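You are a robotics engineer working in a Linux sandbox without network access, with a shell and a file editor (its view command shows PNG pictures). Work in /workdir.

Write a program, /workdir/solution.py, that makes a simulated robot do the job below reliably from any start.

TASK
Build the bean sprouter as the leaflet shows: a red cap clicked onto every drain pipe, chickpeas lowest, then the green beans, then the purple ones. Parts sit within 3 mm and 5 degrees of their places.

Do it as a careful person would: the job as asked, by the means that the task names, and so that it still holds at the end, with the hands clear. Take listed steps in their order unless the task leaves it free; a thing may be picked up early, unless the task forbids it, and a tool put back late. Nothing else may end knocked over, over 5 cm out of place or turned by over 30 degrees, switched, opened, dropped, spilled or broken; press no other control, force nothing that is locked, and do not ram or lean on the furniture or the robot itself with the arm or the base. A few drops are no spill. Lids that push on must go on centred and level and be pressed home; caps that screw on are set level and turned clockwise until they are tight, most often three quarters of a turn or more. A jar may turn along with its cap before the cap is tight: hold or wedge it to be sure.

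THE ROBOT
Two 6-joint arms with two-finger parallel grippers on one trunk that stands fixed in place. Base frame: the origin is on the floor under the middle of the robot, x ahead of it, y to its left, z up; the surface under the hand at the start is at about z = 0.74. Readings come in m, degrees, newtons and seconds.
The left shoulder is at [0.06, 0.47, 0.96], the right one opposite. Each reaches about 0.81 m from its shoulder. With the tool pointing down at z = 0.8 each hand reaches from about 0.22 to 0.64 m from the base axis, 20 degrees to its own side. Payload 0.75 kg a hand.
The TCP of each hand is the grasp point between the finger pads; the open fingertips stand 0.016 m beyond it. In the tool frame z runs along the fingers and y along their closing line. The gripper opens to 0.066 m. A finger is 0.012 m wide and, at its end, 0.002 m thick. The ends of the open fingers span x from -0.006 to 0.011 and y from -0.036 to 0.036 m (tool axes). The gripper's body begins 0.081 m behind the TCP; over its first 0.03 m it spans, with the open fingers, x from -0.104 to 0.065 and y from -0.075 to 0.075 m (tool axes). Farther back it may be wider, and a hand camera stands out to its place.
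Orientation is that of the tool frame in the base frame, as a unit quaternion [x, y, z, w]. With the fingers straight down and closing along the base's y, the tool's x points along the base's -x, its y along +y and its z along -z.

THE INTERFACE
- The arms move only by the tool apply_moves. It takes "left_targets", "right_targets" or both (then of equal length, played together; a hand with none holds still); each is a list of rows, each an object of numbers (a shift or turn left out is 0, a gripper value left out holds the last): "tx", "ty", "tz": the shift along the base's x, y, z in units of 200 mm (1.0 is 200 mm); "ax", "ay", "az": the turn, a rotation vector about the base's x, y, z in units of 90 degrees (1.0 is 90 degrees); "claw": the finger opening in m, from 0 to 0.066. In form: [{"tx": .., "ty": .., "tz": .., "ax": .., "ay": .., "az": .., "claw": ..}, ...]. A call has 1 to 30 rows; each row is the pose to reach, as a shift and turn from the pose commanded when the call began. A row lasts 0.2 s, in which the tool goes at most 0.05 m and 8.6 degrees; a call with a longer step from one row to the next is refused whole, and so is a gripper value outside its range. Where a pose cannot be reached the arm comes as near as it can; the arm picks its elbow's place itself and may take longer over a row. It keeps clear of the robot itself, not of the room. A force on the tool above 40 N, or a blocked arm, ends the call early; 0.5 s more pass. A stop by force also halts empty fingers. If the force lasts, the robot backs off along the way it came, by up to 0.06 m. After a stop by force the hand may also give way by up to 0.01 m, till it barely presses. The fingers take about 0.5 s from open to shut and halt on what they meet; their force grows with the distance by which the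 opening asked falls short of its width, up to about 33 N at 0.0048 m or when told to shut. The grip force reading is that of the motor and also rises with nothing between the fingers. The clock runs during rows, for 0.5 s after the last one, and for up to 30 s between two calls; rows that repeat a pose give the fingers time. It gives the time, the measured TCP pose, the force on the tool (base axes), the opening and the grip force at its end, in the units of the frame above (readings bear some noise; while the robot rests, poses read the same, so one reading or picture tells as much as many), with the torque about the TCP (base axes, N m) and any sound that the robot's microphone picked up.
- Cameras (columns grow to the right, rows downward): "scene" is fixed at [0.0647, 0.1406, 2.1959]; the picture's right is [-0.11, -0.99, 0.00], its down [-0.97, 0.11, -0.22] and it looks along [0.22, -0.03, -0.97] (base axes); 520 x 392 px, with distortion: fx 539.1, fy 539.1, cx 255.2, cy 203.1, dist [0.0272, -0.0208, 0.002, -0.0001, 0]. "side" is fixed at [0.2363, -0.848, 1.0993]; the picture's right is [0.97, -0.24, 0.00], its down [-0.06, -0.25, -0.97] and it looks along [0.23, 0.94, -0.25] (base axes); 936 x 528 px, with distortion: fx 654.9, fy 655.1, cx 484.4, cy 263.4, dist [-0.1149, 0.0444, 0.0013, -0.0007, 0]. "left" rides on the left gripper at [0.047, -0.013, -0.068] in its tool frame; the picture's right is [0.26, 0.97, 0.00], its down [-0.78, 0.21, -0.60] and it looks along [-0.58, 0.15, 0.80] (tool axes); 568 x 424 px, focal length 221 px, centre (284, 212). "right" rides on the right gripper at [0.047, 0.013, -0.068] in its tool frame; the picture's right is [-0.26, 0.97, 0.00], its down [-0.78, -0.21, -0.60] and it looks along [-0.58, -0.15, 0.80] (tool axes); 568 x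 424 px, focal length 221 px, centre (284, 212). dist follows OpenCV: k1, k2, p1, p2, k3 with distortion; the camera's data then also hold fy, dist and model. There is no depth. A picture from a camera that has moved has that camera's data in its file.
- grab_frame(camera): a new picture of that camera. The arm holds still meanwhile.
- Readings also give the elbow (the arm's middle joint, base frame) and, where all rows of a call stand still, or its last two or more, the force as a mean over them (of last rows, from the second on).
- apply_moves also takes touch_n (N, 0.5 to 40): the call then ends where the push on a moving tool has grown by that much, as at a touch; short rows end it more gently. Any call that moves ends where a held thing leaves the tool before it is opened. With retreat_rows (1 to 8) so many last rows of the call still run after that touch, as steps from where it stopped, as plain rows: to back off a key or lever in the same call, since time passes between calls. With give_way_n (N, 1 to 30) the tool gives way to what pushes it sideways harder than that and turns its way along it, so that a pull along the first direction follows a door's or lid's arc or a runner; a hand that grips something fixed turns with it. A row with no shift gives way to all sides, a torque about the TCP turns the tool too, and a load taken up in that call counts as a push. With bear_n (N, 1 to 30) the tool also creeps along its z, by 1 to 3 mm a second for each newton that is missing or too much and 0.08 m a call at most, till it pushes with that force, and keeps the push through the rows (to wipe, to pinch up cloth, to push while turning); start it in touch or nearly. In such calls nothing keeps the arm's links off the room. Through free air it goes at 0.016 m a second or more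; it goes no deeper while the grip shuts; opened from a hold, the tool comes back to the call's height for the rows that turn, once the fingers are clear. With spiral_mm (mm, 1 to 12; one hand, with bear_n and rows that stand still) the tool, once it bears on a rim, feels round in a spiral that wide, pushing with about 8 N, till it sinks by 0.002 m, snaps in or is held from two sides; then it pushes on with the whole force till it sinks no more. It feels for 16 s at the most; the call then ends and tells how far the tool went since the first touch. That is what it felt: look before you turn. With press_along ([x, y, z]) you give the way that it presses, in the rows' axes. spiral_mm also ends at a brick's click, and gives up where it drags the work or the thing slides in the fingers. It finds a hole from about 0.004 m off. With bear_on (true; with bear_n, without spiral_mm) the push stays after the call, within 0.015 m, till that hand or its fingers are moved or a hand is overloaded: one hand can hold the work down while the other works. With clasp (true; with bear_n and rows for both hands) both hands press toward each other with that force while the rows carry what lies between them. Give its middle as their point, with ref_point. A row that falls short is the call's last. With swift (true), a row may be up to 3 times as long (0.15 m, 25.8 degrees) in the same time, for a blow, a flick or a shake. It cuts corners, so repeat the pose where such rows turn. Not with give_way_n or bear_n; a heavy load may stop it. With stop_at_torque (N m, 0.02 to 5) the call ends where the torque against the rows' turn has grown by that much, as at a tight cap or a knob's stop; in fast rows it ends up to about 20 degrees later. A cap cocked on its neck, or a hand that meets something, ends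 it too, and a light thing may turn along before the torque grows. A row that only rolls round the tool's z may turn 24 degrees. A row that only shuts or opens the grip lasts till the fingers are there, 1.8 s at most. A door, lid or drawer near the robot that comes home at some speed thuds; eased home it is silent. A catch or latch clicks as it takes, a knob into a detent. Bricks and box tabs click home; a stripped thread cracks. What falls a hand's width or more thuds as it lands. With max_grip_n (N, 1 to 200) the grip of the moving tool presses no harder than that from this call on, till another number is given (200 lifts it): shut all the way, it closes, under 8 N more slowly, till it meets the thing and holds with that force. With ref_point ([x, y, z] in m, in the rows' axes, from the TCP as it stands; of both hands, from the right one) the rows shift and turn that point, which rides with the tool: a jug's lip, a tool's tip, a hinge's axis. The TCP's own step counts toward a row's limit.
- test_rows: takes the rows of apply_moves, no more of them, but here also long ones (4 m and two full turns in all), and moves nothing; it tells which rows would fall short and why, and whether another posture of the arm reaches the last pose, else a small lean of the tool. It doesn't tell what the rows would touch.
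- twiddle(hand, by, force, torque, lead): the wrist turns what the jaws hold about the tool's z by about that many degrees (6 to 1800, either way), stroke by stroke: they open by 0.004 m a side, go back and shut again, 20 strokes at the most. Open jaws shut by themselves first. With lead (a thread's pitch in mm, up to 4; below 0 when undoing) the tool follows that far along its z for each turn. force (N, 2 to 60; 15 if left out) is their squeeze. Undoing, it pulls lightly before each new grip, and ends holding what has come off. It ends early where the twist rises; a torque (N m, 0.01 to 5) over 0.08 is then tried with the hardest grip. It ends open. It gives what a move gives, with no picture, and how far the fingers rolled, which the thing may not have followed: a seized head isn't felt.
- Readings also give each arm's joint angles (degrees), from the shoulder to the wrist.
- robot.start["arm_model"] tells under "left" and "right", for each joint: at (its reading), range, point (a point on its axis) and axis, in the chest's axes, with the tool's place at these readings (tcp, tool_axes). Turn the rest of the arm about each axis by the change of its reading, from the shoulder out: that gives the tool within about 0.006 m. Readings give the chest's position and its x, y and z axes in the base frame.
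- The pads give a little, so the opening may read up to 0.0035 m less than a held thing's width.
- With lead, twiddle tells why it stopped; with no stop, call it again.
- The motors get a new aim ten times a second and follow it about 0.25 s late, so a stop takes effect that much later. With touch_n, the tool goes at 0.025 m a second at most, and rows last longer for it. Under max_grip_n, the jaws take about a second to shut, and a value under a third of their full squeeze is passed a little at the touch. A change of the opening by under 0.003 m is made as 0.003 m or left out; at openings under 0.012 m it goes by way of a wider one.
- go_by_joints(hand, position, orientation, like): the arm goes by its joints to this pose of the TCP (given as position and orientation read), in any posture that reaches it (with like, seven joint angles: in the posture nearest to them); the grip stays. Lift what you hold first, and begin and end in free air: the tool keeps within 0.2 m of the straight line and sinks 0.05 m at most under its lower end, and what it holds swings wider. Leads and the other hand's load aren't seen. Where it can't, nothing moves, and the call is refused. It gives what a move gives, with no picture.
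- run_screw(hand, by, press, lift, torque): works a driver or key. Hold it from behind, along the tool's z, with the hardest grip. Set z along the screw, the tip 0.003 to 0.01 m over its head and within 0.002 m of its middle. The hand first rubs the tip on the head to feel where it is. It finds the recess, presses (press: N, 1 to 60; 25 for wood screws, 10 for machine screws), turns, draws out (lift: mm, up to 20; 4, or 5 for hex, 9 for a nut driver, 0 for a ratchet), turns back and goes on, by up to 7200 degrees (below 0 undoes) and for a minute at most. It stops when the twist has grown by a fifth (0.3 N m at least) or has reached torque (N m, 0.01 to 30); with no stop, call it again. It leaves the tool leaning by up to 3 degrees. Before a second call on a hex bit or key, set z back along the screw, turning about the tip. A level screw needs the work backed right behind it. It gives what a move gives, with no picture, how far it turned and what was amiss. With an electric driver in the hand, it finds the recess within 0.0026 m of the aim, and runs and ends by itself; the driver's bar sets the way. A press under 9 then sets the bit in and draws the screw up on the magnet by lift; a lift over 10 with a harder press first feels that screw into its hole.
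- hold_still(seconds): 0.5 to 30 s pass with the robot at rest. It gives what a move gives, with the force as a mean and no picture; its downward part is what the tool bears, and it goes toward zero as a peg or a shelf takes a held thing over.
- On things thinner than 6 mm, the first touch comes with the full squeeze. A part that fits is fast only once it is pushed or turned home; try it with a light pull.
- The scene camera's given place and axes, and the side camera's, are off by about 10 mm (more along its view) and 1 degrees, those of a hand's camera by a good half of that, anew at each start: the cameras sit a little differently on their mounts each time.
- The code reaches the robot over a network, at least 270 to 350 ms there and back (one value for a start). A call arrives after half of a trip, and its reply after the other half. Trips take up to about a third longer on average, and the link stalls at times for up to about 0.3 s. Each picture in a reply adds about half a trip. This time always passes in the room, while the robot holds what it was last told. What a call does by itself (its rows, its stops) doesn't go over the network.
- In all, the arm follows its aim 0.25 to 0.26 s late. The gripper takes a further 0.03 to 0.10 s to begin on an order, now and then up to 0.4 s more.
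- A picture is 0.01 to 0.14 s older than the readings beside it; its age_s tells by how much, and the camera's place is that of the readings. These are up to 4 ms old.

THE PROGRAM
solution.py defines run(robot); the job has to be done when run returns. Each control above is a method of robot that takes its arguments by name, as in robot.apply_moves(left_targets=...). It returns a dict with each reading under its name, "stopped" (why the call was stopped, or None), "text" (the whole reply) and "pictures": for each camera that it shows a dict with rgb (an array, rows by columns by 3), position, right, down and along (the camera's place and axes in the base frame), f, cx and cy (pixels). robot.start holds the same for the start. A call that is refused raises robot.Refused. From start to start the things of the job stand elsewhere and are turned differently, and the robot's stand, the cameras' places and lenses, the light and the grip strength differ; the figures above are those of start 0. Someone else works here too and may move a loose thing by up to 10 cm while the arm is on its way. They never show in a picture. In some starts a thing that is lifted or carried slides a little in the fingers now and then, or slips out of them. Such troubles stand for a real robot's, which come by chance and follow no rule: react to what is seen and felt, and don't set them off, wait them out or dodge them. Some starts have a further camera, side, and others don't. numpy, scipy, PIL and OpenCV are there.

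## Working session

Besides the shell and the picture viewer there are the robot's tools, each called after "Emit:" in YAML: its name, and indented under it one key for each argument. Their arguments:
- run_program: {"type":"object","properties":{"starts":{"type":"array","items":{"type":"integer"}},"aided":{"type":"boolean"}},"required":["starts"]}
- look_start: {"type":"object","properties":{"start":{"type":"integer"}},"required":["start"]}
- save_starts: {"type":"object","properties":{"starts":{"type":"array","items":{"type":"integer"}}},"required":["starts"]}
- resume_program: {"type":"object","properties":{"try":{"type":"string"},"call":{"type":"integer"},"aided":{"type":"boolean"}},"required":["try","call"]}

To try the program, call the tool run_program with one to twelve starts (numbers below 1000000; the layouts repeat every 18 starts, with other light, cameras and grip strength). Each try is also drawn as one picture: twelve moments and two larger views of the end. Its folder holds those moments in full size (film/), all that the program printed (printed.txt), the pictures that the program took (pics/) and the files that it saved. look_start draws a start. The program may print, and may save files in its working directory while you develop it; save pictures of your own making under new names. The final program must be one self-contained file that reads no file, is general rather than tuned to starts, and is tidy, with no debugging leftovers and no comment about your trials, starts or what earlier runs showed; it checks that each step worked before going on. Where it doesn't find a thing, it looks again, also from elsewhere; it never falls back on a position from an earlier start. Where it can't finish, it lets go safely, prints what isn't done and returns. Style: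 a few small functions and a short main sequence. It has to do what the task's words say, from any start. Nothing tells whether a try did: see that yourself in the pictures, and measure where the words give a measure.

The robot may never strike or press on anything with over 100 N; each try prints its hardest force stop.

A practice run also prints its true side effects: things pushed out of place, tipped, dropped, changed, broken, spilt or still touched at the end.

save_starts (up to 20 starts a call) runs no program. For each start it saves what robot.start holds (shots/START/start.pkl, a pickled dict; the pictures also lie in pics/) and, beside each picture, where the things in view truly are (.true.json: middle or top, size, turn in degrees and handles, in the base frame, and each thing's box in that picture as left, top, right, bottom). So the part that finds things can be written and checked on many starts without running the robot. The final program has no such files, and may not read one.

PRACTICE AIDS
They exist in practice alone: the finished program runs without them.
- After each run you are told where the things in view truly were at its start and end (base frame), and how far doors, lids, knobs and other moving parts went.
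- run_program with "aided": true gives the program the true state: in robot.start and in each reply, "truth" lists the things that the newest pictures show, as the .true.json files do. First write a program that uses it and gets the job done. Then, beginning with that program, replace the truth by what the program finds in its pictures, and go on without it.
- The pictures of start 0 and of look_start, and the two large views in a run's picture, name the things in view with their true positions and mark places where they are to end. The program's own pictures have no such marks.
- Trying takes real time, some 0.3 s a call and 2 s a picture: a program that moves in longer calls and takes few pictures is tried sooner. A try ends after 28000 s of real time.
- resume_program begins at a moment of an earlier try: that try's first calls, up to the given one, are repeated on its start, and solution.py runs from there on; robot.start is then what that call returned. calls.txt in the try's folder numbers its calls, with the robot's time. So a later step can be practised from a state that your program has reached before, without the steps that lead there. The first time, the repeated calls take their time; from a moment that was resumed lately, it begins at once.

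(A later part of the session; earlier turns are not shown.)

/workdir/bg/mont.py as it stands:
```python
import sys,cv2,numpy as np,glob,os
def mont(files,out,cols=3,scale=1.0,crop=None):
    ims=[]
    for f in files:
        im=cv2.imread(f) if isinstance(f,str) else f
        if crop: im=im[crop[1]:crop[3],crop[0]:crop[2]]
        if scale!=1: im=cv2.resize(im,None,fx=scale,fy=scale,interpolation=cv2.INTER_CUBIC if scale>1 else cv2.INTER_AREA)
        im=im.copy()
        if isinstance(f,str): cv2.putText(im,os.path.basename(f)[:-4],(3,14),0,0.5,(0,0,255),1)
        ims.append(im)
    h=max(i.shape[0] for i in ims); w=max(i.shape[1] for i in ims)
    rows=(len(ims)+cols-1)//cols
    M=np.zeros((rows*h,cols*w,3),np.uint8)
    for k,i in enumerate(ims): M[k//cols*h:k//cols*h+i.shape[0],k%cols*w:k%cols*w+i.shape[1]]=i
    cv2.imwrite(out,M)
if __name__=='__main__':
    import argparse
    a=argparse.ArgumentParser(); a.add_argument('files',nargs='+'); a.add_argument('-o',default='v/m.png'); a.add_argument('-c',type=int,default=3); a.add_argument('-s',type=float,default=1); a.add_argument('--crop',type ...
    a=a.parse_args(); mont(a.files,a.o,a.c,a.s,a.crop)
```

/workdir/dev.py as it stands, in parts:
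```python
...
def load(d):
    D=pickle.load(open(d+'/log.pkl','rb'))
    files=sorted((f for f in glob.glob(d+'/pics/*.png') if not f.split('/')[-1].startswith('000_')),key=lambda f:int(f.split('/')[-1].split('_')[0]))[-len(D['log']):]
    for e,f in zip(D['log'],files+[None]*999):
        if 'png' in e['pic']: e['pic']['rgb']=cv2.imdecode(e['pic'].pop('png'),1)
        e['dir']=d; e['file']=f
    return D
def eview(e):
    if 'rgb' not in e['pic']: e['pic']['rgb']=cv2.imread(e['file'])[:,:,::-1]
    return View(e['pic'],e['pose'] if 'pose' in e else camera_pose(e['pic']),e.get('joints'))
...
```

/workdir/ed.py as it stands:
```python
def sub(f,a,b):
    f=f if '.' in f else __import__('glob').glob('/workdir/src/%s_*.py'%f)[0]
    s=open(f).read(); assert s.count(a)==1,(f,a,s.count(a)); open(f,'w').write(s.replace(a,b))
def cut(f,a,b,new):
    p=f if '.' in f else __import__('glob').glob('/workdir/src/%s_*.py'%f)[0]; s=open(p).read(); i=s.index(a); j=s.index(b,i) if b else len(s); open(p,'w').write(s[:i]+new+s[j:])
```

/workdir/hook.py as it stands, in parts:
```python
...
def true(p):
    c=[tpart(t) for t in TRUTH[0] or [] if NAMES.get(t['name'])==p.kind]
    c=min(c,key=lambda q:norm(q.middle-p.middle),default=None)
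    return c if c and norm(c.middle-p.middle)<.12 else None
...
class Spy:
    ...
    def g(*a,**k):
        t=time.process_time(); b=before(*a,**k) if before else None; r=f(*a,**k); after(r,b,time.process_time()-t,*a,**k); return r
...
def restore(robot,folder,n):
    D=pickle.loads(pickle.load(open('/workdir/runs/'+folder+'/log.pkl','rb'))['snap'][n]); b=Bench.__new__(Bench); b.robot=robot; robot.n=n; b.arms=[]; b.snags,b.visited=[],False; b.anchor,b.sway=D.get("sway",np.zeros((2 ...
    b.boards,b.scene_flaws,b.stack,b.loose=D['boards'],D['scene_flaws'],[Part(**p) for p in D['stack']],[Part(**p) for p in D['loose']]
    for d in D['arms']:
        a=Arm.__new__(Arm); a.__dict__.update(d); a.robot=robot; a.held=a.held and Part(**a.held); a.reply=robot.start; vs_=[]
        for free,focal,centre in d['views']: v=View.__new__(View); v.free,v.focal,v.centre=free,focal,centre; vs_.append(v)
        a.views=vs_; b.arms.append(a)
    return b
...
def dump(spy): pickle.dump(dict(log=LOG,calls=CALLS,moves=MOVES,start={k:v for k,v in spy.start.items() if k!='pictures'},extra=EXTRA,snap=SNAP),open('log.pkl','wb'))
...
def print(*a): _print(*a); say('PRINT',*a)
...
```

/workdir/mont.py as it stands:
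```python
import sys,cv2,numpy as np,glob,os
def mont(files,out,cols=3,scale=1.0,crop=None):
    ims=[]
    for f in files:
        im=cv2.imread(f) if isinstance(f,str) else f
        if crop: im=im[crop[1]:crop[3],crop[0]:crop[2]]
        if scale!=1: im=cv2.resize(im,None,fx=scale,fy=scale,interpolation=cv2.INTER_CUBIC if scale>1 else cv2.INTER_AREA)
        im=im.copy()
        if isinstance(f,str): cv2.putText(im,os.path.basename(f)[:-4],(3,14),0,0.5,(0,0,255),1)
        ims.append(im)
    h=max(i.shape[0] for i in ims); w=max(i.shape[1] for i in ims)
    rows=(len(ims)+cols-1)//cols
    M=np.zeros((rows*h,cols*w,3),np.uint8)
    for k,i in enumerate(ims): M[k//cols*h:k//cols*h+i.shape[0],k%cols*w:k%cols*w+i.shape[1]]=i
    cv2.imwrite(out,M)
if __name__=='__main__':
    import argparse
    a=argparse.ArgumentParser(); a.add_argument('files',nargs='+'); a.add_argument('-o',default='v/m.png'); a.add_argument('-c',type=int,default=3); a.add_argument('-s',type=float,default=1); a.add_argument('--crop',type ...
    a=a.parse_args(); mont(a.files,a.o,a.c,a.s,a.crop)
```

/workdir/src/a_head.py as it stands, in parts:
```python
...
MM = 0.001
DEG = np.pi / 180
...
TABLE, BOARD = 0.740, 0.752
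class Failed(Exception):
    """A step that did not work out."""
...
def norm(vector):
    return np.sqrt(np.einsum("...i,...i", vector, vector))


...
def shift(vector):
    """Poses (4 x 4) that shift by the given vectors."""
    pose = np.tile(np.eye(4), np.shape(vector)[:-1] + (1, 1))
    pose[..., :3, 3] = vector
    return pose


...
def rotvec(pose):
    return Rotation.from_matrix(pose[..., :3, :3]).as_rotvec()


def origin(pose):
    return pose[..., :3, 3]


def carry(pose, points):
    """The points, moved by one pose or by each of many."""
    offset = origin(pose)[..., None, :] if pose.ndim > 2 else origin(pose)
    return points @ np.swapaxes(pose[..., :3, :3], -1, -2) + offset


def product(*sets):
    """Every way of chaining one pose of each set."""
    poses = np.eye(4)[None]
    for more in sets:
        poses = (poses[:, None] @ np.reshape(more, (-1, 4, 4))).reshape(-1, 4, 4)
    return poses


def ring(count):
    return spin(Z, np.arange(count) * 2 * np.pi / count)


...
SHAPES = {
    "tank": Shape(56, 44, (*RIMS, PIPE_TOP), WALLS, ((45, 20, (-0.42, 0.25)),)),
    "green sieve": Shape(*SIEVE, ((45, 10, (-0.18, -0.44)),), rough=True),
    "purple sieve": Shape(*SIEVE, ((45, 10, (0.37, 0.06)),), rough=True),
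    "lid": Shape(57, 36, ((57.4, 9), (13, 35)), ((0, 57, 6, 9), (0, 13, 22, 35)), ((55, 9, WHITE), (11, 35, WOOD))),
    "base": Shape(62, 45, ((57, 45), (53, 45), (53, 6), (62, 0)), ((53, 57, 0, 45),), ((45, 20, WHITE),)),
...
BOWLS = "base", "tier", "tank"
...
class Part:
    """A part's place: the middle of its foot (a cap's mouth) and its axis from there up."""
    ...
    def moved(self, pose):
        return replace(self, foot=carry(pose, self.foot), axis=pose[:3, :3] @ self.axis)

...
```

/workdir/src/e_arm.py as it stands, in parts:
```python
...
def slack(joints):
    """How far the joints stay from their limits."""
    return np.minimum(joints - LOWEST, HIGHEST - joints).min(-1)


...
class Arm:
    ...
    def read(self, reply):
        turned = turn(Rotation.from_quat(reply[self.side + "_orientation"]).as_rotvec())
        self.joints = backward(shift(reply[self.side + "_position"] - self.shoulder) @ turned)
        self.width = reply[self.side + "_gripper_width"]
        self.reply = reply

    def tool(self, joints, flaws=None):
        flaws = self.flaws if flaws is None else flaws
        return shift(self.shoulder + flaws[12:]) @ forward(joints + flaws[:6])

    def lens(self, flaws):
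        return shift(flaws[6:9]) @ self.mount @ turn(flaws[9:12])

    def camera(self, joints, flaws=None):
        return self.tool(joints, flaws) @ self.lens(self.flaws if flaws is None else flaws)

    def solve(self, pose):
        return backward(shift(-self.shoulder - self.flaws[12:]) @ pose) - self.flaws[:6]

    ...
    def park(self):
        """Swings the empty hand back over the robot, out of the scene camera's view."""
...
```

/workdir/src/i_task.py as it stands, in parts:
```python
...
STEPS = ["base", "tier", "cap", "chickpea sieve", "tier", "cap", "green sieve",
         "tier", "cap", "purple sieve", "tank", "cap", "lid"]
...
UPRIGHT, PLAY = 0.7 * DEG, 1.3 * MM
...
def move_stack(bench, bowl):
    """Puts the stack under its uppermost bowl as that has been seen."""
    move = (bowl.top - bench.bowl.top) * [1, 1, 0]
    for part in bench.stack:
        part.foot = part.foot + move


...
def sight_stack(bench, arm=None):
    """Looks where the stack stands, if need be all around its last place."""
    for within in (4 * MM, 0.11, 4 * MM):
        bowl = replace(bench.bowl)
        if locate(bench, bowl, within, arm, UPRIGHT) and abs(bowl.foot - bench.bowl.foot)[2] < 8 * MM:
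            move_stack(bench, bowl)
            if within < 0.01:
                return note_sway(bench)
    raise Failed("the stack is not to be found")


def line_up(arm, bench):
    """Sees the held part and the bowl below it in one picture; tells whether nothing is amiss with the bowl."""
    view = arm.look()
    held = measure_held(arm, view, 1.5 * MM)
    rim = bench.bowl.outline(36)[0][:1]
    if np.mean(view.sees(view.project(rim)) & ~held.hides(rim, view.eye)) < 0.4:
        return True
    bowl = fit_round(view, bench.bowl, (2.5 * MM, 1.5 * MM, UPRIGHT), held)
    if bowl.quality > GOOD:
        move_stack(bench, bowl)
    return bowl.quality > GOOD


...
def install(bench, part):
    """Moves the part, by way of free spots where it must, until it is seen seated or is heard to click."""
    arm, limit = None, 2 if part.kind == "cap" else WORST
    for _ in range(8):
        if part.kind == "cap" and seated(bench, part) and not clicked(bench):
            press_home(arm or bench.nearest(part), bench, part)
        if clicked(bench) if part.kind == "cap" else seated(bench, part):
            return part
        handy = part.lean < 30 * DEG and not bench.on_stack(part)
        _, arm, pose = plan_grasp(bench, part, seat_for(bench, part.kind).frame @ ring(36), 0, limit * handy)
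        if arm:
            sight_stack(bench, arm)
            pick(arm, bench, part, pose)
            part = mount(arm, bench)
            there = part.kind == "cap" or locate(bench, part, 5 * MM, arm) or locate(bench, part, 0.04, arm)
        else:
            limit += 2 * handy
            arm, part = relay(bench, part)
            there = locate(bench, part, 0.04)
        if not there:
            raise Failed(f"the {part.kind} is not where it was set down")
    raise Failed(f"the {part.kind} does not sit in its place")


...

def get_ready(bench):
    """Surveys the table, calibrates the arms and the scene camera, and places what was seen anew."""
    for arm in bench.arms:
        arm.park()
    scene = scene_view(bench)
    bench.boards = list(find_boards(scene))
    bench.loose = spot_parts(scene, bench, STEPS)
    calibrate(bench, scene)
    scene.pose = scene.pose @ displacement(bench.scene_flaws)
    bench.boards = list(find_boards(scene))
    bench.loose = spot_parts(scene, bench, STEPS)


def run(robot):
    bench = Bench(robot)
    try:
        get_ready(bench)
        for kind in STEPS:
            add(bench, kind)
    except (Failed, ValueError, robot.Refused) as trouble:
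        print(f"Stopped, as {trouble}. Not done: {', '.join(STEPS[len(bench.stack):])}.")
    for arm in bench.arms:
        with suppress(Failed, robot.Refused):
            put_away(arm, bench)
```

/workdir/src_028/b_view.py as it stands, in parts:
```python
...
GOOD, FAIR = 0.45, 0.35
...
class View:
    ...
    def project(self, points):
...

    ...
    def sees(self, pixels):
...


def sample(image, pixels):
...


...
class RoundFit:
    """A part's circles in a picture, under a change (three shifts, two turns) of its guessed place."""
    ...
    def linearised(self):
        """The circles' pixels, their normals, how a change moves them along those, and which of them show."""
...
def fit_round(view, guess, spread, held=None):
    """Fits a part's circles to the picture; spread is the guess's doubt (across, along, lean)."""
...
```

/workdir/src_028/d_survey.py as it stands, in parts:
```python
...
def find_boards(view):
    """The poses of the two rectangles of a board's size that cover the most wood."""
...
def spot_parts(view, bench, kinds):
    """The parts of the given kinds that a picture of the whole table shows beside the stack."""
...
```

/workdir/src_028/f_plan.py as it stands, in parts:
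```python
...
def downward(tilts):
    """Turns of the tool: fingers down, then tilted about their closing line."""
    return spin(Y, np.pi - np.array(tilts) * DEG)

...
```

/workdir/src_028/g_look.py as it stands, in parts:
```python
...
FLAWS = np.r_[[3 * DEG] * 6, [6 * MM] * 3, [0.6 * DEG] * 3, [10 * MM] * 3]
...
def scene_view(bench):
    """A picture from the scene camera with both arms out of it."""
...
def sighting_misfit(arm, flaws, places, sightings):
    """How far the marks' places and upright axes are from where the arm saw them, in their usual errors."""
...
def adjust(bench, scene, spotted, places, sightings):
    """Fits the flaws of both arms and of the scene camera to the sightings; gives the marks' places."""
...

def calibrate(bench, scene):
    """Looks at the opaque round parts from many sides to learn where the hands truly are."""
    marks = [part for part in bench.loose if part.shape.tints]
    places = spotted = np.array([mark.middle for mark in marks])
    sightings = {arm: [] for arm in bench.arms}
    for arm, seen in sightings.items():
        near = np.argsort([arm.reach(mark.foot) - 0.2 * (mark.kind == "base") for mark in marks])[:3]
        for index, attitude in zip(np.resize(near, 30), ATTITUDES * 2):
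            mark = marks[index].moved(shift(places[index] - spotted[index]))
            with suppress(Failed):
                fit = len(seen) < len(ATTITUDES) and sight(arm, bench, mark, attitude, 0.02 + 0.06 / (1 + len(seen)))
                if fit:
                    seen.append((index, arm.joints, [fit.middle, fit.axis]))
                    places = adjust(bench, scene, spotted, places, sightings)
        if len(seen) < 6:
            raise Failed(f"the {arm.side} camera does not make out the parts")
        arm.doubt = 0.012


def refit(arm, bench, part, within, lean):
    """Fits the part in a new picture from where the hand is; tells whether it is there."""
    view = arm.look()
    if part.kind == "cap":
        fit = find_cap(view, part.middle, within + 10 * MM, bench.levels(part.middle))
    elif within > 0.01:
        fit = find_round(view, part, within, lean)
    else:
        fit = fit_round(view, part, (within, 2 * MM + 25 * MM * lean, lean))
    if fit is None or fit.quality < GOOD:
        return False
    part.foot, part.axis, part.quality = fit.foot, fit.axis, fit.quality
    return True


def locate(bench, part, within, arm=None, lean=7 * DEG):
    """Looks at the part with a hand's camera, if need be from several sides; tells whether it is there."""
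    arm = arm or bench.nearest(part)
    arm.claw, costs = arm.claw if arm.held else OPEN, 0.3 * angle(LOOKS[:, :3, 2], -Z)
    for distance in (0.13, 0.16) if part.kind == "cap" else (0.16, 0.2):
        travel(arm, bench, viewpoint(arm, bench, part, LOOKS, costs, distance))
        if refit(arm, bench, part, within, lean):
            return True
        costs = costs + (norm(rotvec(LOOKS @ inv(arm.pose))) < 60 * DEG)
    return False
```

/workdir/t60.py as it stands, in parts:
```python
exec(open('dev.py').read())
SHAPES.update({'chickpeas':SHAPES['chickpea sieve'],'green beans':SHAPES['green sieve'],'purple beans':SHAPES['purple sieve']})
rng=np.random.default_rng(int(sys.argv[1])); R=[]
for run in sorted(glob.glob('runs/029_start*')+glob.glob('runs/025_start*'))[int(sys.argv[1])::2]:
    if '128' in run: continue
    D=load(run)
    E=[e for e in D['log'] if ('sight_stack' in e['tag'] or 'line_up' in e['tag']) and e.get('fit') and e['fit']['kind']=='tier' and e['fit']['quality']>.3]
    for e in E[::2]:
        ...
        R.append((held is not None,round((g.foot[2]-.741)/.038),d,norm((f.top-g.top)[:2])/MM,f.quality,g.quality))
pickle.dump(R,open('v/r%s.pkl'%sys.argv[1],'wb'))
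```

```bash
cd /workdir && export OMP_NUM_THREADS=1 OPENBLAS_NUM_THREADS=1 && cat > t61.py <<'E'
exec(open('dev.py').read())
SHAPES.update({'chickpeas':SHAPES['chickpea sieve'],'green beans':SHAPES['green sieve'],'purple beans':SHAPES['purple sieve']})
rng=np.random.default_rng(int(sys.argv[1])); R=[]
def strips_of(v,f,held):
    F=RoundFit(v,f,(1,1,1),held); px,nr,_,shown=F.linearised(); off=np.linspace(-2,2,17)
    ac=(px[...,None,:]+off[:,None]*nr[...,None,:]).reshape(-1,17,2); seen=v.sees(ac).reshape(-1,180,17)
    col=sample(cv2.GaussianBlur(v.rgb,(0,0),.6),ac).reshape(seen.shape+(3,))
    return col.astype(np.float16),seen,shown
for run in sorted(glob.glob('runs/029_start*')+glob.glob('runs/025_start*'))[int(sys.argv[1])::2]:
    if '128' in run: continue
    D=load(run)
    for i,e in enumerate(D['log']):
        if not e.get('fit') or e['fit']['kind'] not in BOWLS: continue
        TRUTH[0]=e['truth']; g=Part(**e['fit']); t=true(g); stack='sight_stack' in e['tag'] or 'line_up' in e['tag']
        if not t or norm(t.middle-g.middle)>7*MM: continue
        v=eview(e); held=Part(**e['held']).moved(e['tool']) if e.get('held') else None
        sp=(2.5*MM,1.5*MM,UPRIGHT) if 'line_up' in e['tag'] else (4*MM,2*MM+25*MM*UPRIGHT,UPRIGHT) if stack else (5*MM,5*MM,7*DEG)
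        lvl=round((g.foot[2]-.741)/.038)
        def put(tag,f): R.append(dict(run=run,n=e['n'],tag=tag,lvl=lvl,held=held is not None,stack=stack,q=f.quality,moved=norm((f.top-g.top)[:2])/MM,S=strips_of(v,f,held)))
        if g.kind=='tier':
            put('true',fit_round(v,g,sp,held))
            if i%2:
                d=rng.choice([10,15,25,40,70]); a=rng.uniform(0,7); f=fit_round(v,replace(g,foot=g.foot+d*MM*np.array([np.cos(a),np.sin(a),0]),axis=Z),sp,held)
                if norm((f.top-g.top)[:2])>3*MM: put('false',f)
        if stack and not held and lvl<3 and i%2:
            put('absent',fit_round(v,Part('tier',g.foot+38.5*MM*Z,Z),(5*MM,5*MM,7*DEG)))
pickle.dump(R,open('v/r%s.pkl'%sys.argv[1],'wb'))
E
time (python3 t61.py 0 & python3 t61.py 1; wait); cat > t62.py <<'E'
import pickle,numpy as np
from scipy import ndimage
R=pickle.load(open('/workdir/v/r0.pkl','rb'))+pickle.load(open('/workdir/v/r1.pkl','rb'))
np.set_printoptions(precision=2,suppress=True,linewidth=200)
off=np.linspace(-2,2,17); tag=np.array([r['tag'] for r in R]); print({t:(tag==t).sum() for t in set(tag)})
def q(r,n,cs,sat):
    col,seen,shown=r['S']; col=col.astype(np.float32)
    sl=ndimage.uniform_filter1d(np.gradient(col,off,axis=2)*seen[...,None],n,axis=1,mode='wrap')
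    st=(np.linalg.norm(sl,axis=-1)*seen).reshape(-1,17); pk=off[st.argmax(1)]; s=st.max(1)
    if sat: shown=shown&(col.min((2,3)).ravel()<sat)
    return [(shown*(abs(pk)<=1)*s/(s+c)).sum()/max(shown.sum(),150) for c in cs]
cs=(.75,1.5,3)
for sat in (0,248):
  for n in (5,11,19):
    Q=np.array([q(r,n,cs,sat) for r in R])
    for c,x in zip(cs,Q.T):
        T,F,A=(x[tag==t] for t in('true','false','absent')); 
        print(sat,n,c,'true',np.percentile(T,[0,1,3,10,50]),'false',np.percentile(F,[50,90,97,99,100]),'absent',np.percentile(A,[50,90,97,100]),'auc err %.4f %.4f'%((T[:,None]<F).mean(),(T[:,None]<A).mean()))
E
python3 t62.py
```

```text
{np.str_('false'): np.int64(184), np.str_('absent'): np.int64(76), np.str_('true'): np.int64(491)}
0 5 0.75 true [0.04 0.24 0.44 0.51 0.64] false [0.38 0.44 0.5  0.54 0.62] absent [0.42 0.48 0.51 0.55] auc err 0.0252 0.0341
0 5 1.5 true [0.04 0.23 0.41 0.49 0.61] false [0.34 0.4  0.47 0.52 0.59] absent [0.39 0.45 0.48 0.51] auc err 0.0236 0.0323
0 5 3 true [0.03 0.21 0.37 0.45 0.56] false [0.28 0.36 0.43 0.49 0.55] absent [0.36 0.41 0.44 0.47] auc err 0.0228 0.0314
0 11 0.75 true [0.02 0.21 0.43 0.52 0.65] false [0.38 0.45 0.52 0.54 0.63] absent [0.42 0.49 0.52 0.55] auc err 0.0264 0.0333
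0 11 1.5 true [0.02 0.2  0.41 0.5  0.62] false [0.33 0.41 0.48 0.52 0.61] absent [0.39 0.45 0.48 0.52] auc err 0.0243 0.0312
0 11 3 true [0.02 0.19 0.38 0.45 0.57] false [0.27 0.36 0.42 0.48 0.56] absent [0.35 0.41 0.44 0.48] auc err 0.0234 0.0302
0 19 0.75 true [0.02 0.22 0.44 0.53 0.66] false [0.38 0.46 0.54 0.56 0.65] absent [0.43 0.49 0.53 0.54] auc err 0.0286 0.0345
0 19 1.5 true [0.02 0.21 0.42 0.5  0.63] false [0.33 0.41 0.49 0.53 0.62] absent [0.4  0.46 0.49 0.52] auc err 0.0260 0.0327
0 19 3 true [0.01 0.19 0.38 0.45 0.58] false [0.27 0.36 0.43 0.5  0.57] absent [0.35 0.41 0.45 0.48] auc err 0.0244 0.0318
248 5 0.75 true [0.04 0.24 0.46 0.53 0.65] false [0.39 0.45 0.51 0.54 0.62] absent [0.44 0.5  0.52 0.56] auc err 0.0232 0.0318
248 5 1.5 true [0.04 0.23 0.44 0.51 0.62] false [0.34 0.41 0.48 0.52 0.59] absent [0.41 0.47 0.48 0.53] auc err 0.0222 0.0292
248 5 3 true [0.03 0.21 0.4  0.47 0.57] false [0.29 0.37 0.45 0.49 0.55] absent [0.37 0.43 0.44 0.48] auc err 0.0217 0.0278
248 11 0.75 true [0.02 0.21 0.47 0.54 0.66] false [0.39 0.46 0.52 0.54 0.63] absent [0.43 0.49 0.52 0.55] auc err 0.0245 0.0303
248 11 1.5 true [0.02 0.2  0.44 0.51 0.63] false [0.34 0.42 0.49 0.52 0.61] absent [0.4  0.46 0.49 0.52] auc err 0.0228 0.0277
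248 11 3 true [0.02 0.19 0.41 0.46 0.57] false [0.28 0.37 0.44 0.48 0.56] absent [0.36 0.42 0.44 0.48] auc err 0.0223 0.0266
248 19 0.75 true [0.02 0.22 0.46 0.54 0.67] false [0.39 0.47 0.54 0.58 0.65] absent [0.44 0.5  0.53 0.55] auc err 0.0270 0.0321
248 19 1.5 true [0.02 0.21 0.44 0.51 0.63] false [0.34 0.42 0.5  0.54 0.62] absent [0.4  0.47 0.5  0.52] auc err 0.0248 0.0297
248 19 3 true [0.01 0.19 0.4  0.46 0.58] false [0.27 0.37 0.46 0.5  0.57] absent [0.36 0.43 0.45 0.48] auc err 0.0235 0.0293
real	2m26.937s
user	4m27.946s
sys	0m3.036s
```

```bash
cd /workdir && export OMP_NUM_THREADS=1 && cat > t63.py <<'E'
import pickle,numpy as np
from scipy import ndimage
R=pickle.load(open('/workdir/v/r0.pkl','rb'))+pickle.load(open('/workdir/v/r1.pkl','rb'))
np.set_printoptions(precision=2,suppress=True,linewidth=200)
off=np.linspace(-2,2,17); tag=np.array([r['tag'] for r in R])
def q(r,n=5,c=3):
    col,seen,shown=r['S']; col=col.astype(np.float32)
    sl=ndimage.uniform_filter1d(np.gradient(col,off,axis=2)*seen[...,None],n,axis=1,mode='wrap')
    st=(np.linalg.norm(sl,axis=-1)*seen).reshape(-1,17); pk=off[st.argmax(1)]; s=st.max(1)
    return (shown*(abs(pk)<=1)*s/(s+c)).reshape(-1,180).sum(1)/np.maximum(shown.reshape(-1,180).sum(1),20)
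Q=np.array([q(r) for r in R]); lvl=np.array([r['lvl'] for r in R]); st=np.array([r['stack'] for r in R]); qq=np.array([r['q'] for r in R])
for t in('true','false','absent'):
    for l in range(4):
        m=(tag==t)&(lvl==l)
        if m.any(): print(t,l,m.sum(),Q[m].mean(0),np.percentile(qq[m],[0,5,50,95,100]))
for i in np.argsort(qq+9*(tag!='true'))[:32]: r=R[i]; print(r['run'][5:],r['n'],r['lvl'],r['held'],r['stack'],'%.2f moved %.1f'%(r['q'],r['moved']),Q[i])
for i in np.argsort(-qq+9*(tag=='true'))[:14]: r=R[i]; print(r['tag'],r['run'][5:],r['n'],r['lvl'],r['held'],r['stack'],'%.2f moved %.1f'%(r['q'],r['moved']),Q[i])
E
python3 t63.py
```

```text
true 0 85 [0.63 0.74 0.59 0.68 0.42 0.57 0.5  0.79] [0.48 0.54 0.61 0.69 0.73]
true 1 162 [0.57 0.56 0.49 0.39 0.32 0.42 0.59 0.56] [0.32 0.39 0.52 0.64 0.75]
true 2 123 [0.59 0.66 0.49 0.51 0.39 0.52 0.46 0.62] [0.39 0.47 0.55 0.66 0.79]
true 3 121 [0.59 0.68 0.46 0.57 0.42 0.54 0.45 0.49] [0.   0.24 0.59 0.66 0.81]
false 0 8 [0.22 0.19 0.26 0.26 0.21 0.24 0.22 0.38] [0.2  0.2  0.26 0.32 0.33]
false 1 65 [0.25 0.26 0.26 0.27 0.24 0.26 0.25 0.3 ] [0.17 0.18 0.27 0.43 0.54]
false 2 58 [0.26 0.27 0.27 0.28 0.27 0.26 0.25 0.32] [0.19 0.22 0.29 0.37 0.49]
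false 3 53 [0.26 0.25 0.28 0.29 0.28 0.26 0.25 0.25] [0.   0.1  0.3  0.42 0.47]
absent 0 18 [0.23 0.24 0.45 0.44 0.42 0.42 0.49 0.26] [0.28 0.28 0.38 0.46 0.47]
absent 1 37 [0.23 0.24 0.38 0.38 0.32 0.33 0.44 0.35] [0.26 0.27 0.34 0.39 0.41]
absent 2 21 [0.26 0.27 0.35 0.38 0.35 0.37 0.4  0.48] [0.28 0.29 0.36 0.42 0.42]
025_start94 451 3 True True 0.00 moved 0.0 [0.16 0.04 0.34 0.   0.   0.   0.   0.  ]
025_start97 398 3 True True 0.00 moved 0.0 [0.   0.   0.25 0.   0.   0.   0.   0.  ]
029_start127 517 3 True True 0.00 moved 0.0 [0.18 0.   0.03 0.   0.   0.   0.   0.  ]
029_start112 425 3 True True 0.00 moved 0.0 [0.45 0.   0.27 0.   0.   0.   0.   0.  ]
029_start126 408 3 True True 0.17 moved 2.0 [0.44 0.   0.63 0.   0.   0.   0.   0.  ]
025_start93 424 3 True True 0.21 moved 2.6 [0.46 0.   0.61 0.25 0.   0.   0.   0.  ]
025_start90 435 3 True True 0.24 moved 1.5 [0.28 0.   0.58 0.57 0.   0.   0.   0.  ]
025_start91 451 3 True True 0.29 moved 0.5 [0.52 0.   0.09 0.5  0.   0.   0.56 0.  ]
029_start127 272 1 True True 0.32 moved 0.1 [0.28 0.39 0.25 0.   0.   0.   0.   0.  ]
029_start127 240 1 False True 0.32 moved 1.0 [0.22 0.25 0.23 0.24 0.27 0.36 0.58 0.46]
025_start99 431 3 True True 0.33 moved 3.3 [0.6  0.   0.59 0.64 0.   0.   0.27 0.  ]
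029_start127 218 1 True True 0.35 moved 0.2 [0.45 0.45 0.33 0.39 0.21 0.46 0.36 0.05]
029_start127 246 1 False True 0.35 moved 1.8 [0.36 0.27 0.47 0.45 0.5  0.22 0.52 0.21]
029_start127 160 1 False True 0.36 moved 0.4 [0.26 0.29 0.24 0.38 0.29 0.29 0.6  0.47]
029_start127 181 1 False True 0.37 moved 3.4 [0.26 0.21 0.52 0.45 0.21 0.21 0.83 0.23]
029_start127 267 1 True True 0.37 moved 2.5 [0.33 0.65 0.   0.   0.   0.   0.   0.  ]
029_start127 164 1 False True 0.38 moved 1.2 [0.38 0.4  0.31 0.19 0.26 0.28 0.66 0.6 ]
029_start127 244 1 False True 0.39 moved 3.1 [0.42 0.44 0.35 0.19 0.3  0.37 0.67 0.35]
029_start115 360 2 True True 0.39 moved 0.2 [0.43 0.52 0.14 0.32 0.42 0.53 0.13 0.  ]
029_start115 161 1 False True 0.40 moved 1.3 [0.47 0.56 0.33 0.08 0.21 0.49 0.66 0.39]
029_start127 162 1 False True 0.40 moved 2.9 [0.3  0.27 0.55 0.78 0.4  0.15 0.55 0.19]
029_start127 238 1 False True 0.40 moved 0.6 [0.4  0.36 0.48 0.29 0.56 0.2  0.63 0.24]
029_start115 473 3 True True 0.40 moved 0.2 [0.29 0.59 0.22 0.39 0.39 0.48 0.33 0.  ]
029_start115 159 1 False True 0.40 moved 1.0 [0.64 0.44 0.4  0.38 0.23 0.34 0.59 0.25]
029_start115 203 1 False True 0.41 moved 2.8 [0.37 0.5  0.35 0.06 0.29 0.56 0.84 0.42]
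029_start127 236 1 False True 0.41 moved 0.6 [0.39 0.37 0.39 0.46 0.39 0.38 0.59 0.36]
025_start96 111 1 False False 0.41 moved 2.7 [0.37 0.39 0.62 0.1  0.14 0.24 0.9  0.51]
025_start96 107 1 False False 0.42 moved 2.4 [0.57 0.51 0.32 0.34 0.41 0.21 0.38 0.59]
029_start115 184 1 False True 0.42 moved 0.5 [0.45 0.57 0.32 0.26 0.19 0.49 0.63 0.4 ]
025_start91 190 1 True True 0.42 moved 0.0 [0.58 0.38 0.33 0.53 0.42 0.51 0.25 0.46]
029_start114 265 2 False True 0.42 moved 1.2 [0.48 0.51 0.44 0.42 0.18 0.51 0.43 0.47]
025_start96 109 1 False False 0.42 moved 3.7 [0.37 0.43 0.63 0.08 0.15 0.2  0.92 0.51]
false 025_start91 123 1 False False 0.54 moved 4.1 [0.39 0.43 0.66 0.62 0.38 0.57 0.52 0.87]
false 025_start96 153 1 False False 0.51 moved 3.2 [0.5  0.47 0.5  0.79 0.53 0.43 0.55 0.26]
false 025_start97 202 2 False False 0.49 moved 10.4 [0.45 0.44 0.43 0.55 0.33 0.45 0.53 0.73]
absent 025_start99 93 0 False True 0.47 moved 6.5 [0.39 0.32 0.53 0.93 0.34 0.32 0.62 0.27]
false 025_start93 329 3 False False 0.47 moved 9.1 [0.36 0.39 0.68 0.64 0.28 0.57 0.43 0.46]
false 029_start113 452 3 True True 0.46 moved 7.5 [0.33 0.27 0.34 0.46 0.51 0.52 0.63 0.  ]
absent 029_start116 91 0 False True 0.46 moved 3.6 [0.2  0.31 0.46 0.21 0.77 0.5  0.7  0.4 ]
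false 029_start115 165 1 False True 0.44 moved 3.0 [0.34 0.34 0.79 0.19 0.12 0.38 0.93 0.29]
absent 025_start91 92 0 False True 0.43 moved 0.5 [0.25 0.23 0.4  0.55 0.59 0.5  0.53 0.39]
false 025_start96 117 1 False False 0.43 moved 8.6 [0.25 0.38 0.58 0.4  0.34 0.4  0.59 0.49]
false 025_start94 111 1 False False 0.43 moved 13.0 [0.2  0.23 0.59 0.69 0.31 0.31 0.48 0.57]
absent 025_start92 295 2 False True 0.42 moved 2.8 [0.26 0.25 0.36 0.34 0.5  0.4  0.62 0.52]
false 029_start114 454 3 True True 0.42 moved 12.1 [0.47 0.41 0.36 0.39 0.38 0.44 0.35 0.  ]
absent 029_start112 90 0 False True 0.42 moved 1.6 [0.24 0.28 0.87 0.39 0.17 0.18 0.93 0.27]
```

```bash
cd /workdir && export OMP_NUM_THREADS=1 OPENBLAS_NUM_THREADS=1 && cat > t64.py <<'E'
exec(open('dev.py').read())
adjust_=adjust.__closure__[[c.cell_contents.__name__ for c in adjust.__closure__ if callable(c.cell_contents)].index('adjust')] if 0 else None
exec(open('src/g_look.py').read())
rng=np.random.default_rng(int(sys.argv[1])); R=[]
for run in sorted(glob.glob('runs/029_start*')+glob.glob('runs/025_start*'))[int(sys.argv[1])::2]:
    if '128' in run or 'rt95' in run: continue
    D=load(run); C=D['extra']['cal']; e=D['log'][0]; scene=eview(e)
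    class Rb: pass
    b=restore(Rb(),run[5:],min(D['snap'])) if setattr(Rb,'start',{}) is None else 0
    good=[a.flaws.copy() for a in b.arms]
    P=product(shift(np.array([[.33,0,.8],[.33,.03,.9]])),ring(4),downward([0,20]))
    Q={a:[q for q in a.solve(product(shift(np.array([[.33,0,.8],[.45,.3*a.sign,.78],[.33,0,.93]])),ring(4),downward([0,20]))) if slack(q)>0] for a in b.arms}
    for trial in range(14):
        for a in b.arms: a.flaws=np.zeros(15)
        b.scene_flaws=np.zeros(6); places=C['spotted']; S={a:[] for a in b.arms}
        used=sorted({s[0] for v in C['S'].values() for s in v}); i=rng.choice(used); k=rng.integers(0,24); d=rng.choice([5,10,20,30,50,70])*(trial>0); an=rng.uniform(0,7); mv=d*MM*np.array([np.cos(an),np.sin(an),0]); n=0; hit=0
        for a,g in zip(b.arms,good):
            for idx,q,(m,ax) in C['S'][a.side]:
                if idx==i and n>=k: m=m+mv@a.camera(q,g)[:3,:3]
                n+=1
                if norm((carry(a.camera(q),m)-places[idx])[:2])>.02+.06/(1+len(S[a])): continue
                hit+=idx==i and n>k
                S[a].append((idx,q,[m,ax])); places=adjust(b,scene,C['spotted'],places,S)
        errs=[]
        for a,g in zip(b.arms,good):
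            q=np.array(Q[a]); t0,t1=a.tool(q,g),a.tool(q); dd=origin(t1)-origin(t0); errs.append(dd)
            errs[-1]=np.r_[dd.mean(0)/MM,norm(dd-dd.mean(0)).max()/MM,norm(rotvec(inv(t0)@t1)).max()/DEG,norm(origin(a.lens(a.flaws)-a.lens(g)))/MM]
        o=np.concatenate([sighting_misfit(a,a.flaws,places,S[a]) for a in b.arms]); r=np.sort(norm(o[:,:3]))[::-1]
        errs=np.array(errs); R.append((d,hit,r[0],r[1],r[2],np.sqrt((r**2).mean()),norm(errs[:,:3]).max(),norm(errs[0,:3]-errs[1,:3]),*errs[:,3:].max(0),max(abs(a.flaws/FLAWS).max() for a in b.arms)))
pickle.dump(R,open('v/r%s.pkl'%sys.argv[1],'wb'))
E
time (python3 t64.py 0 & python3 t64.py 1; wait); python3 - <<'E'
import pickle,numpy as np
R=np.array(pickle.load(open('/workdir/v/r0.pkl','rb'))+pickle.load(open('/workdir/v/r1.pkl','rb')),float)
np.set_printoptions(precision=1,suppress=True,linewidth=200,threshold=9999)
print('d hit r0 r1 r2 rms | shift rel spread rot lens flaws')
print(R[R[:,0]==0][:,2:6].T)
for c,th in ((2,6),(3,4),(4,4),(5,2)):
    A=R[(R[:,c]<th)]; print(c,th,len(A),len(R),'worst',A[:,6:].max(0), np.percentile(A[:,6:],95,axis=0))
A=R[R[:,3]<4]; print(A[np.argsort(-A[:,8])[:12]])
E
```

```text
d hit r0 r1 r2 rms | shift rel spread rot lens flaws
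[[1.5 1.5 1.5 4.2 1.8 2.4 1.8 2.  1.1 1.7 1.9 1.1 1.1 5.4 1.3 1.3 1.7 2.4]
 [1.3 1.2 1.  1.8 1.2 1.  1.  1.3 1.  1.7 1.9 0.9 1.1 3.9 1.3 1.2 1.2 2. ]
 [1.3 1.  0.9 1.3 1.2 0.8 0.9 1.2 0.9 1.5 1.7 0.9 1.1 2.  1.2 1.1 1.1 1.7]
 [0.8 0.7 0.7 1.2 0.9 0.7 0.7 0.8 0.6 0.9 0.9 0.6 0.7 1.6 0.7 0.7 0.8 1. ]]
2 6 200 252 worst [67.8 77.4 33.2 12.1  9.8  4.9] [24.7 18.8  7.9  3.6  2.8  2.3]
3 4 230 252 worst [67.8 77.4 33.2 12.1 12.8  4.9] [23.8 17.2 11.2  3.5  3.2  2.3]
4 4 248 252 worst [67.8 77.4 33.2 12.1 16.3  4.9] [22.2 18.1 12.3  3.9  4.   2.3]
5 2 204 252 worst [67.8 77.4 22.6  5.9  6.6  2.8] [21.8 15.4  7.6  2.3  2.8  2.3]
[[50.   4.   4.2  3.   2.5  2.  59.7 34.2 33.2 12.1  9.8  4.9]
 [70.   4.   0.9  0.9  0.7  0.5 64.6 73.1 22.6  5.7  3.4  2.5]
 [70.   4.   1.5  1.2  0.9  0.7 67.8 77.4 22.1  5.9  1.   2.5]
 [50.   4.   1.2  1.   0.9  0.6 53.8 57.9 22.   5.7  0.4  2.2]
 [70.   0.   0.6  0.5  0.5  0.4 34.7 44.9 20.6  5.8  6.6  1.7]
 [20.   5.  20.6  3.9  2.6  4.5 14.1 13.7 18.3  2.8 12.8  2.7]
 [20.   4.   1.5  1.2  1.   0.7 27.6 22.8 16.9  4.6  1.1  1.7]
 [30.   4.   2.   1.4  1.4  0.9 22.8 17.  16.2  4.4  3.2  2.8]
 [70.   4.   0.9  0.7  0.6  0.5 48.5 59.9 15.8  4.4  3.1  1.5]
 [20.   5.  19.1  2.3  2.1  4.1 15.3 13.7 14.3  3.3  8.7  2.3]
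 [20.   3.  29.4  1.8  1.3  6.1 24.8 17.3 13.6  4.   0.4  2.1]
 [30.   4.   1.6  1.2  1.   0.7 24.6 18.6 12.3  4.6  1.3  2.6]]
real	6m39.876s
user	12m7.792s
sys	0m0.463s
```

```bash
cd /workdir && export OMP_NUM_THREADS=1 OPENBLAS_NUM_THREADS=1 && cp -r src src_029 && cat ed.py && python3 - <<'E'
from ed import *
sub('g','''def calibrate(bench, scene):
    """Looks at the opaque round parts from many sides to learn where the hands truly are."""
''','''def calibrate(bench, scene):
    """Looks at opaque round parts from many sides to learn where the hands truly are; gives the parts it went by."""
''')
sub('g','''        if len(seen) < 6:
            raise Failed(f"the {arm.side} camera does not make out the parts")
        arm.doubt = 0.012


def refit(arm, bench, part, within, lean):''','''        if len(seen) < 6 or np.percentile(norm(sighting_misfit(arm, arm.flaws, places, seen)[:, :3]), 70) > 4:
            raise Failed(f"the {arm.side} camera's sightings are too few or do not agree")
        arm.doubt = 0.012
    return [marks[index] for seen in sightings.values() for index, _, _ in seen]


def refit(arm, bench, part, within, lean, least=GOOD):''')
sub('g','fit.quality < GOOD:\n        return False','fit.quality < least:\n        return False')
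sub('g','def locate(bench, part, within, arm=None, lean=7 * DEG):','def locate(bench, part, within, arm=None, lean=7 * DEG, least=GOOD):')
sub('g','if refit(arm, bench, part, within, lean):','if refit(arm, bench, part, within, lean, least):')
sub('i','''    """Looks where the stack stands, if need be all around its last place."""
    for within in (4 * MM, 0.11, 4 * MM):
        bowl = replace(bench.bowl)
        if locate(bench, bowl, within, arm, UPRIGHT) and abs(bowl.foot - bench.bowl.foot)[2] < 8 * MM:
''','''    """Looks where the stack stands, if need be all around its last place; in the end a faint fit will do."""
    for within, least in (4 * MM, GOOD), (0.11, GOOD), (4 * MM, FAIR):
        bowl = replace(bench.bowl)
        if locate(bench, bowl, within, arm, UPRIGHT, least) and abs(bowl.foot - bench.bowl.foot)[2] < 8 * MM:
''')
sub('i','''    if bowl.quality > GOOD:
        move_stack(bench, bowl)
    return bowl.quality > GOOD
''','''    there = bowl.quality > (FAIR if norm(bowl.top - bench.bowl.top) < 3 * MM else GOOD)
    if there:
        move_stack(bench, bowl)
    return there
''')
sub('i','''            there = part.kind == "cap" or locate(bench, part, 5 * MM, arm) or locate(bench, part, 0.04, arm)
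''','''            there = part.kind == "cap" or any(locate(bench, part, within, arm, least=least)
                                              for within, least in ((5 * MM, GOOD), (0.04, GOOD), (5 * MM, FAIR)))
''')
cut('i','def get_ready(bench):','def run(robot):','''def survey(bench):
    """Finds the boards and the parts in a new picture from the scene camera; gives the picture."""
    scene = scene_view(bench)
    bench.boards = list(find_boards(scene))
    bench.loose = spot_parts(scene, bench, STEPS)
    return scene


def pixels_of(parts, view):
    return view.project(np.array([[*part.foot[:2], BOARD] for part in parts]))


def get_ready(bench):
    """Calibrates the arms and the scene camera, starting over if a part that served for this has been moved."""
    for _ in range(5):
        for arm in bench.arms:
            arm.flaws, arm.doubt = np.zeros(15), 0.03
            arm.park()
        try:
            before = survey(bench)
            marks = pixels_of(calibrate(bench, before), before)
            after = survey(bench)
            if norm(marks[:, None] - pixels_of(bench.loose, after)).min(1).max() > 2.5:
                raise Failed("a part has been moved")
            return
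        except (Failed, ValueError) as trouble:
            print(f"Trouble with the calibration: {trouble}.")
            ...
''')
E
sed -n '/^def survey/,$p' src/i_task.py
```

```text
def sub(f,a,b):
    f=f if '.' in f else __import__('glob').glob('/workdir/src/%s_*.py'%f)[0]
    s=open(f).read(); assert s.count(a)==1,(f,a,s.count(a)); open(f,'w').write(s.replace(a,b))
def cut(f,a,b,new):
    p=f if '.' in f else __import__('glob').glob('/workdir/src/%s_*.py'%f)[0]; s=open(p).read(); i=s.index(a); j=s.index(b,i) if b else len(s); open(p,'w').write(s[:i]+new+s[j:])
def survey(bench):
    """Finds the boards and the parts in a new picture from the scene camera; gives the picture."""
    scene = scene_view(bench)
    bench.boards = list(find_boards(scene))
    bench.loose = spot_parts(scene, bench, STEPS)
    return scene


def pixels_of(parts, view):
    return view.project(np.array([[*part.foot[:2], BOARD] for part in parts]))


def get_ready(bench):
    """Calibrates the arms and the scene camera, starting over if a part that served for this has been moved."""
    for _ in range(5):
        for arm in bench.arms:
            arm.flaws, arm.doubt = np.zeros(15), 0.03
            arm.park()
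        try:
            before = survey(bench)
            marks = pixels_of(calibrate(bench, before), before)
            after = survey(bench)
            if norm(marks[:, None] - pixels_of(bench.loose, after)).min(1).max() > 2.5:
                raise Failed("a part has been moved")
            return
        except (Failed, ValueError) as trouble:
            print(f"Trouble with the calibration: {trouble}.")
            ...
def run(robot):
    bench = Bench(robot)
    try:
        get_ready(bench)
        for kind in STEPS:
            add(bench, kind)
    except (Failed, ValueError, robot.Refused) as trouble:
        print(f"Stopped, as {trouble}. Not done: {', '.join(STEPS[len(bench.stack):])}.")
    for arm in bench.arms:
        with suppress(Failed, robot.Refused):
            put_away(arm, bench)
```

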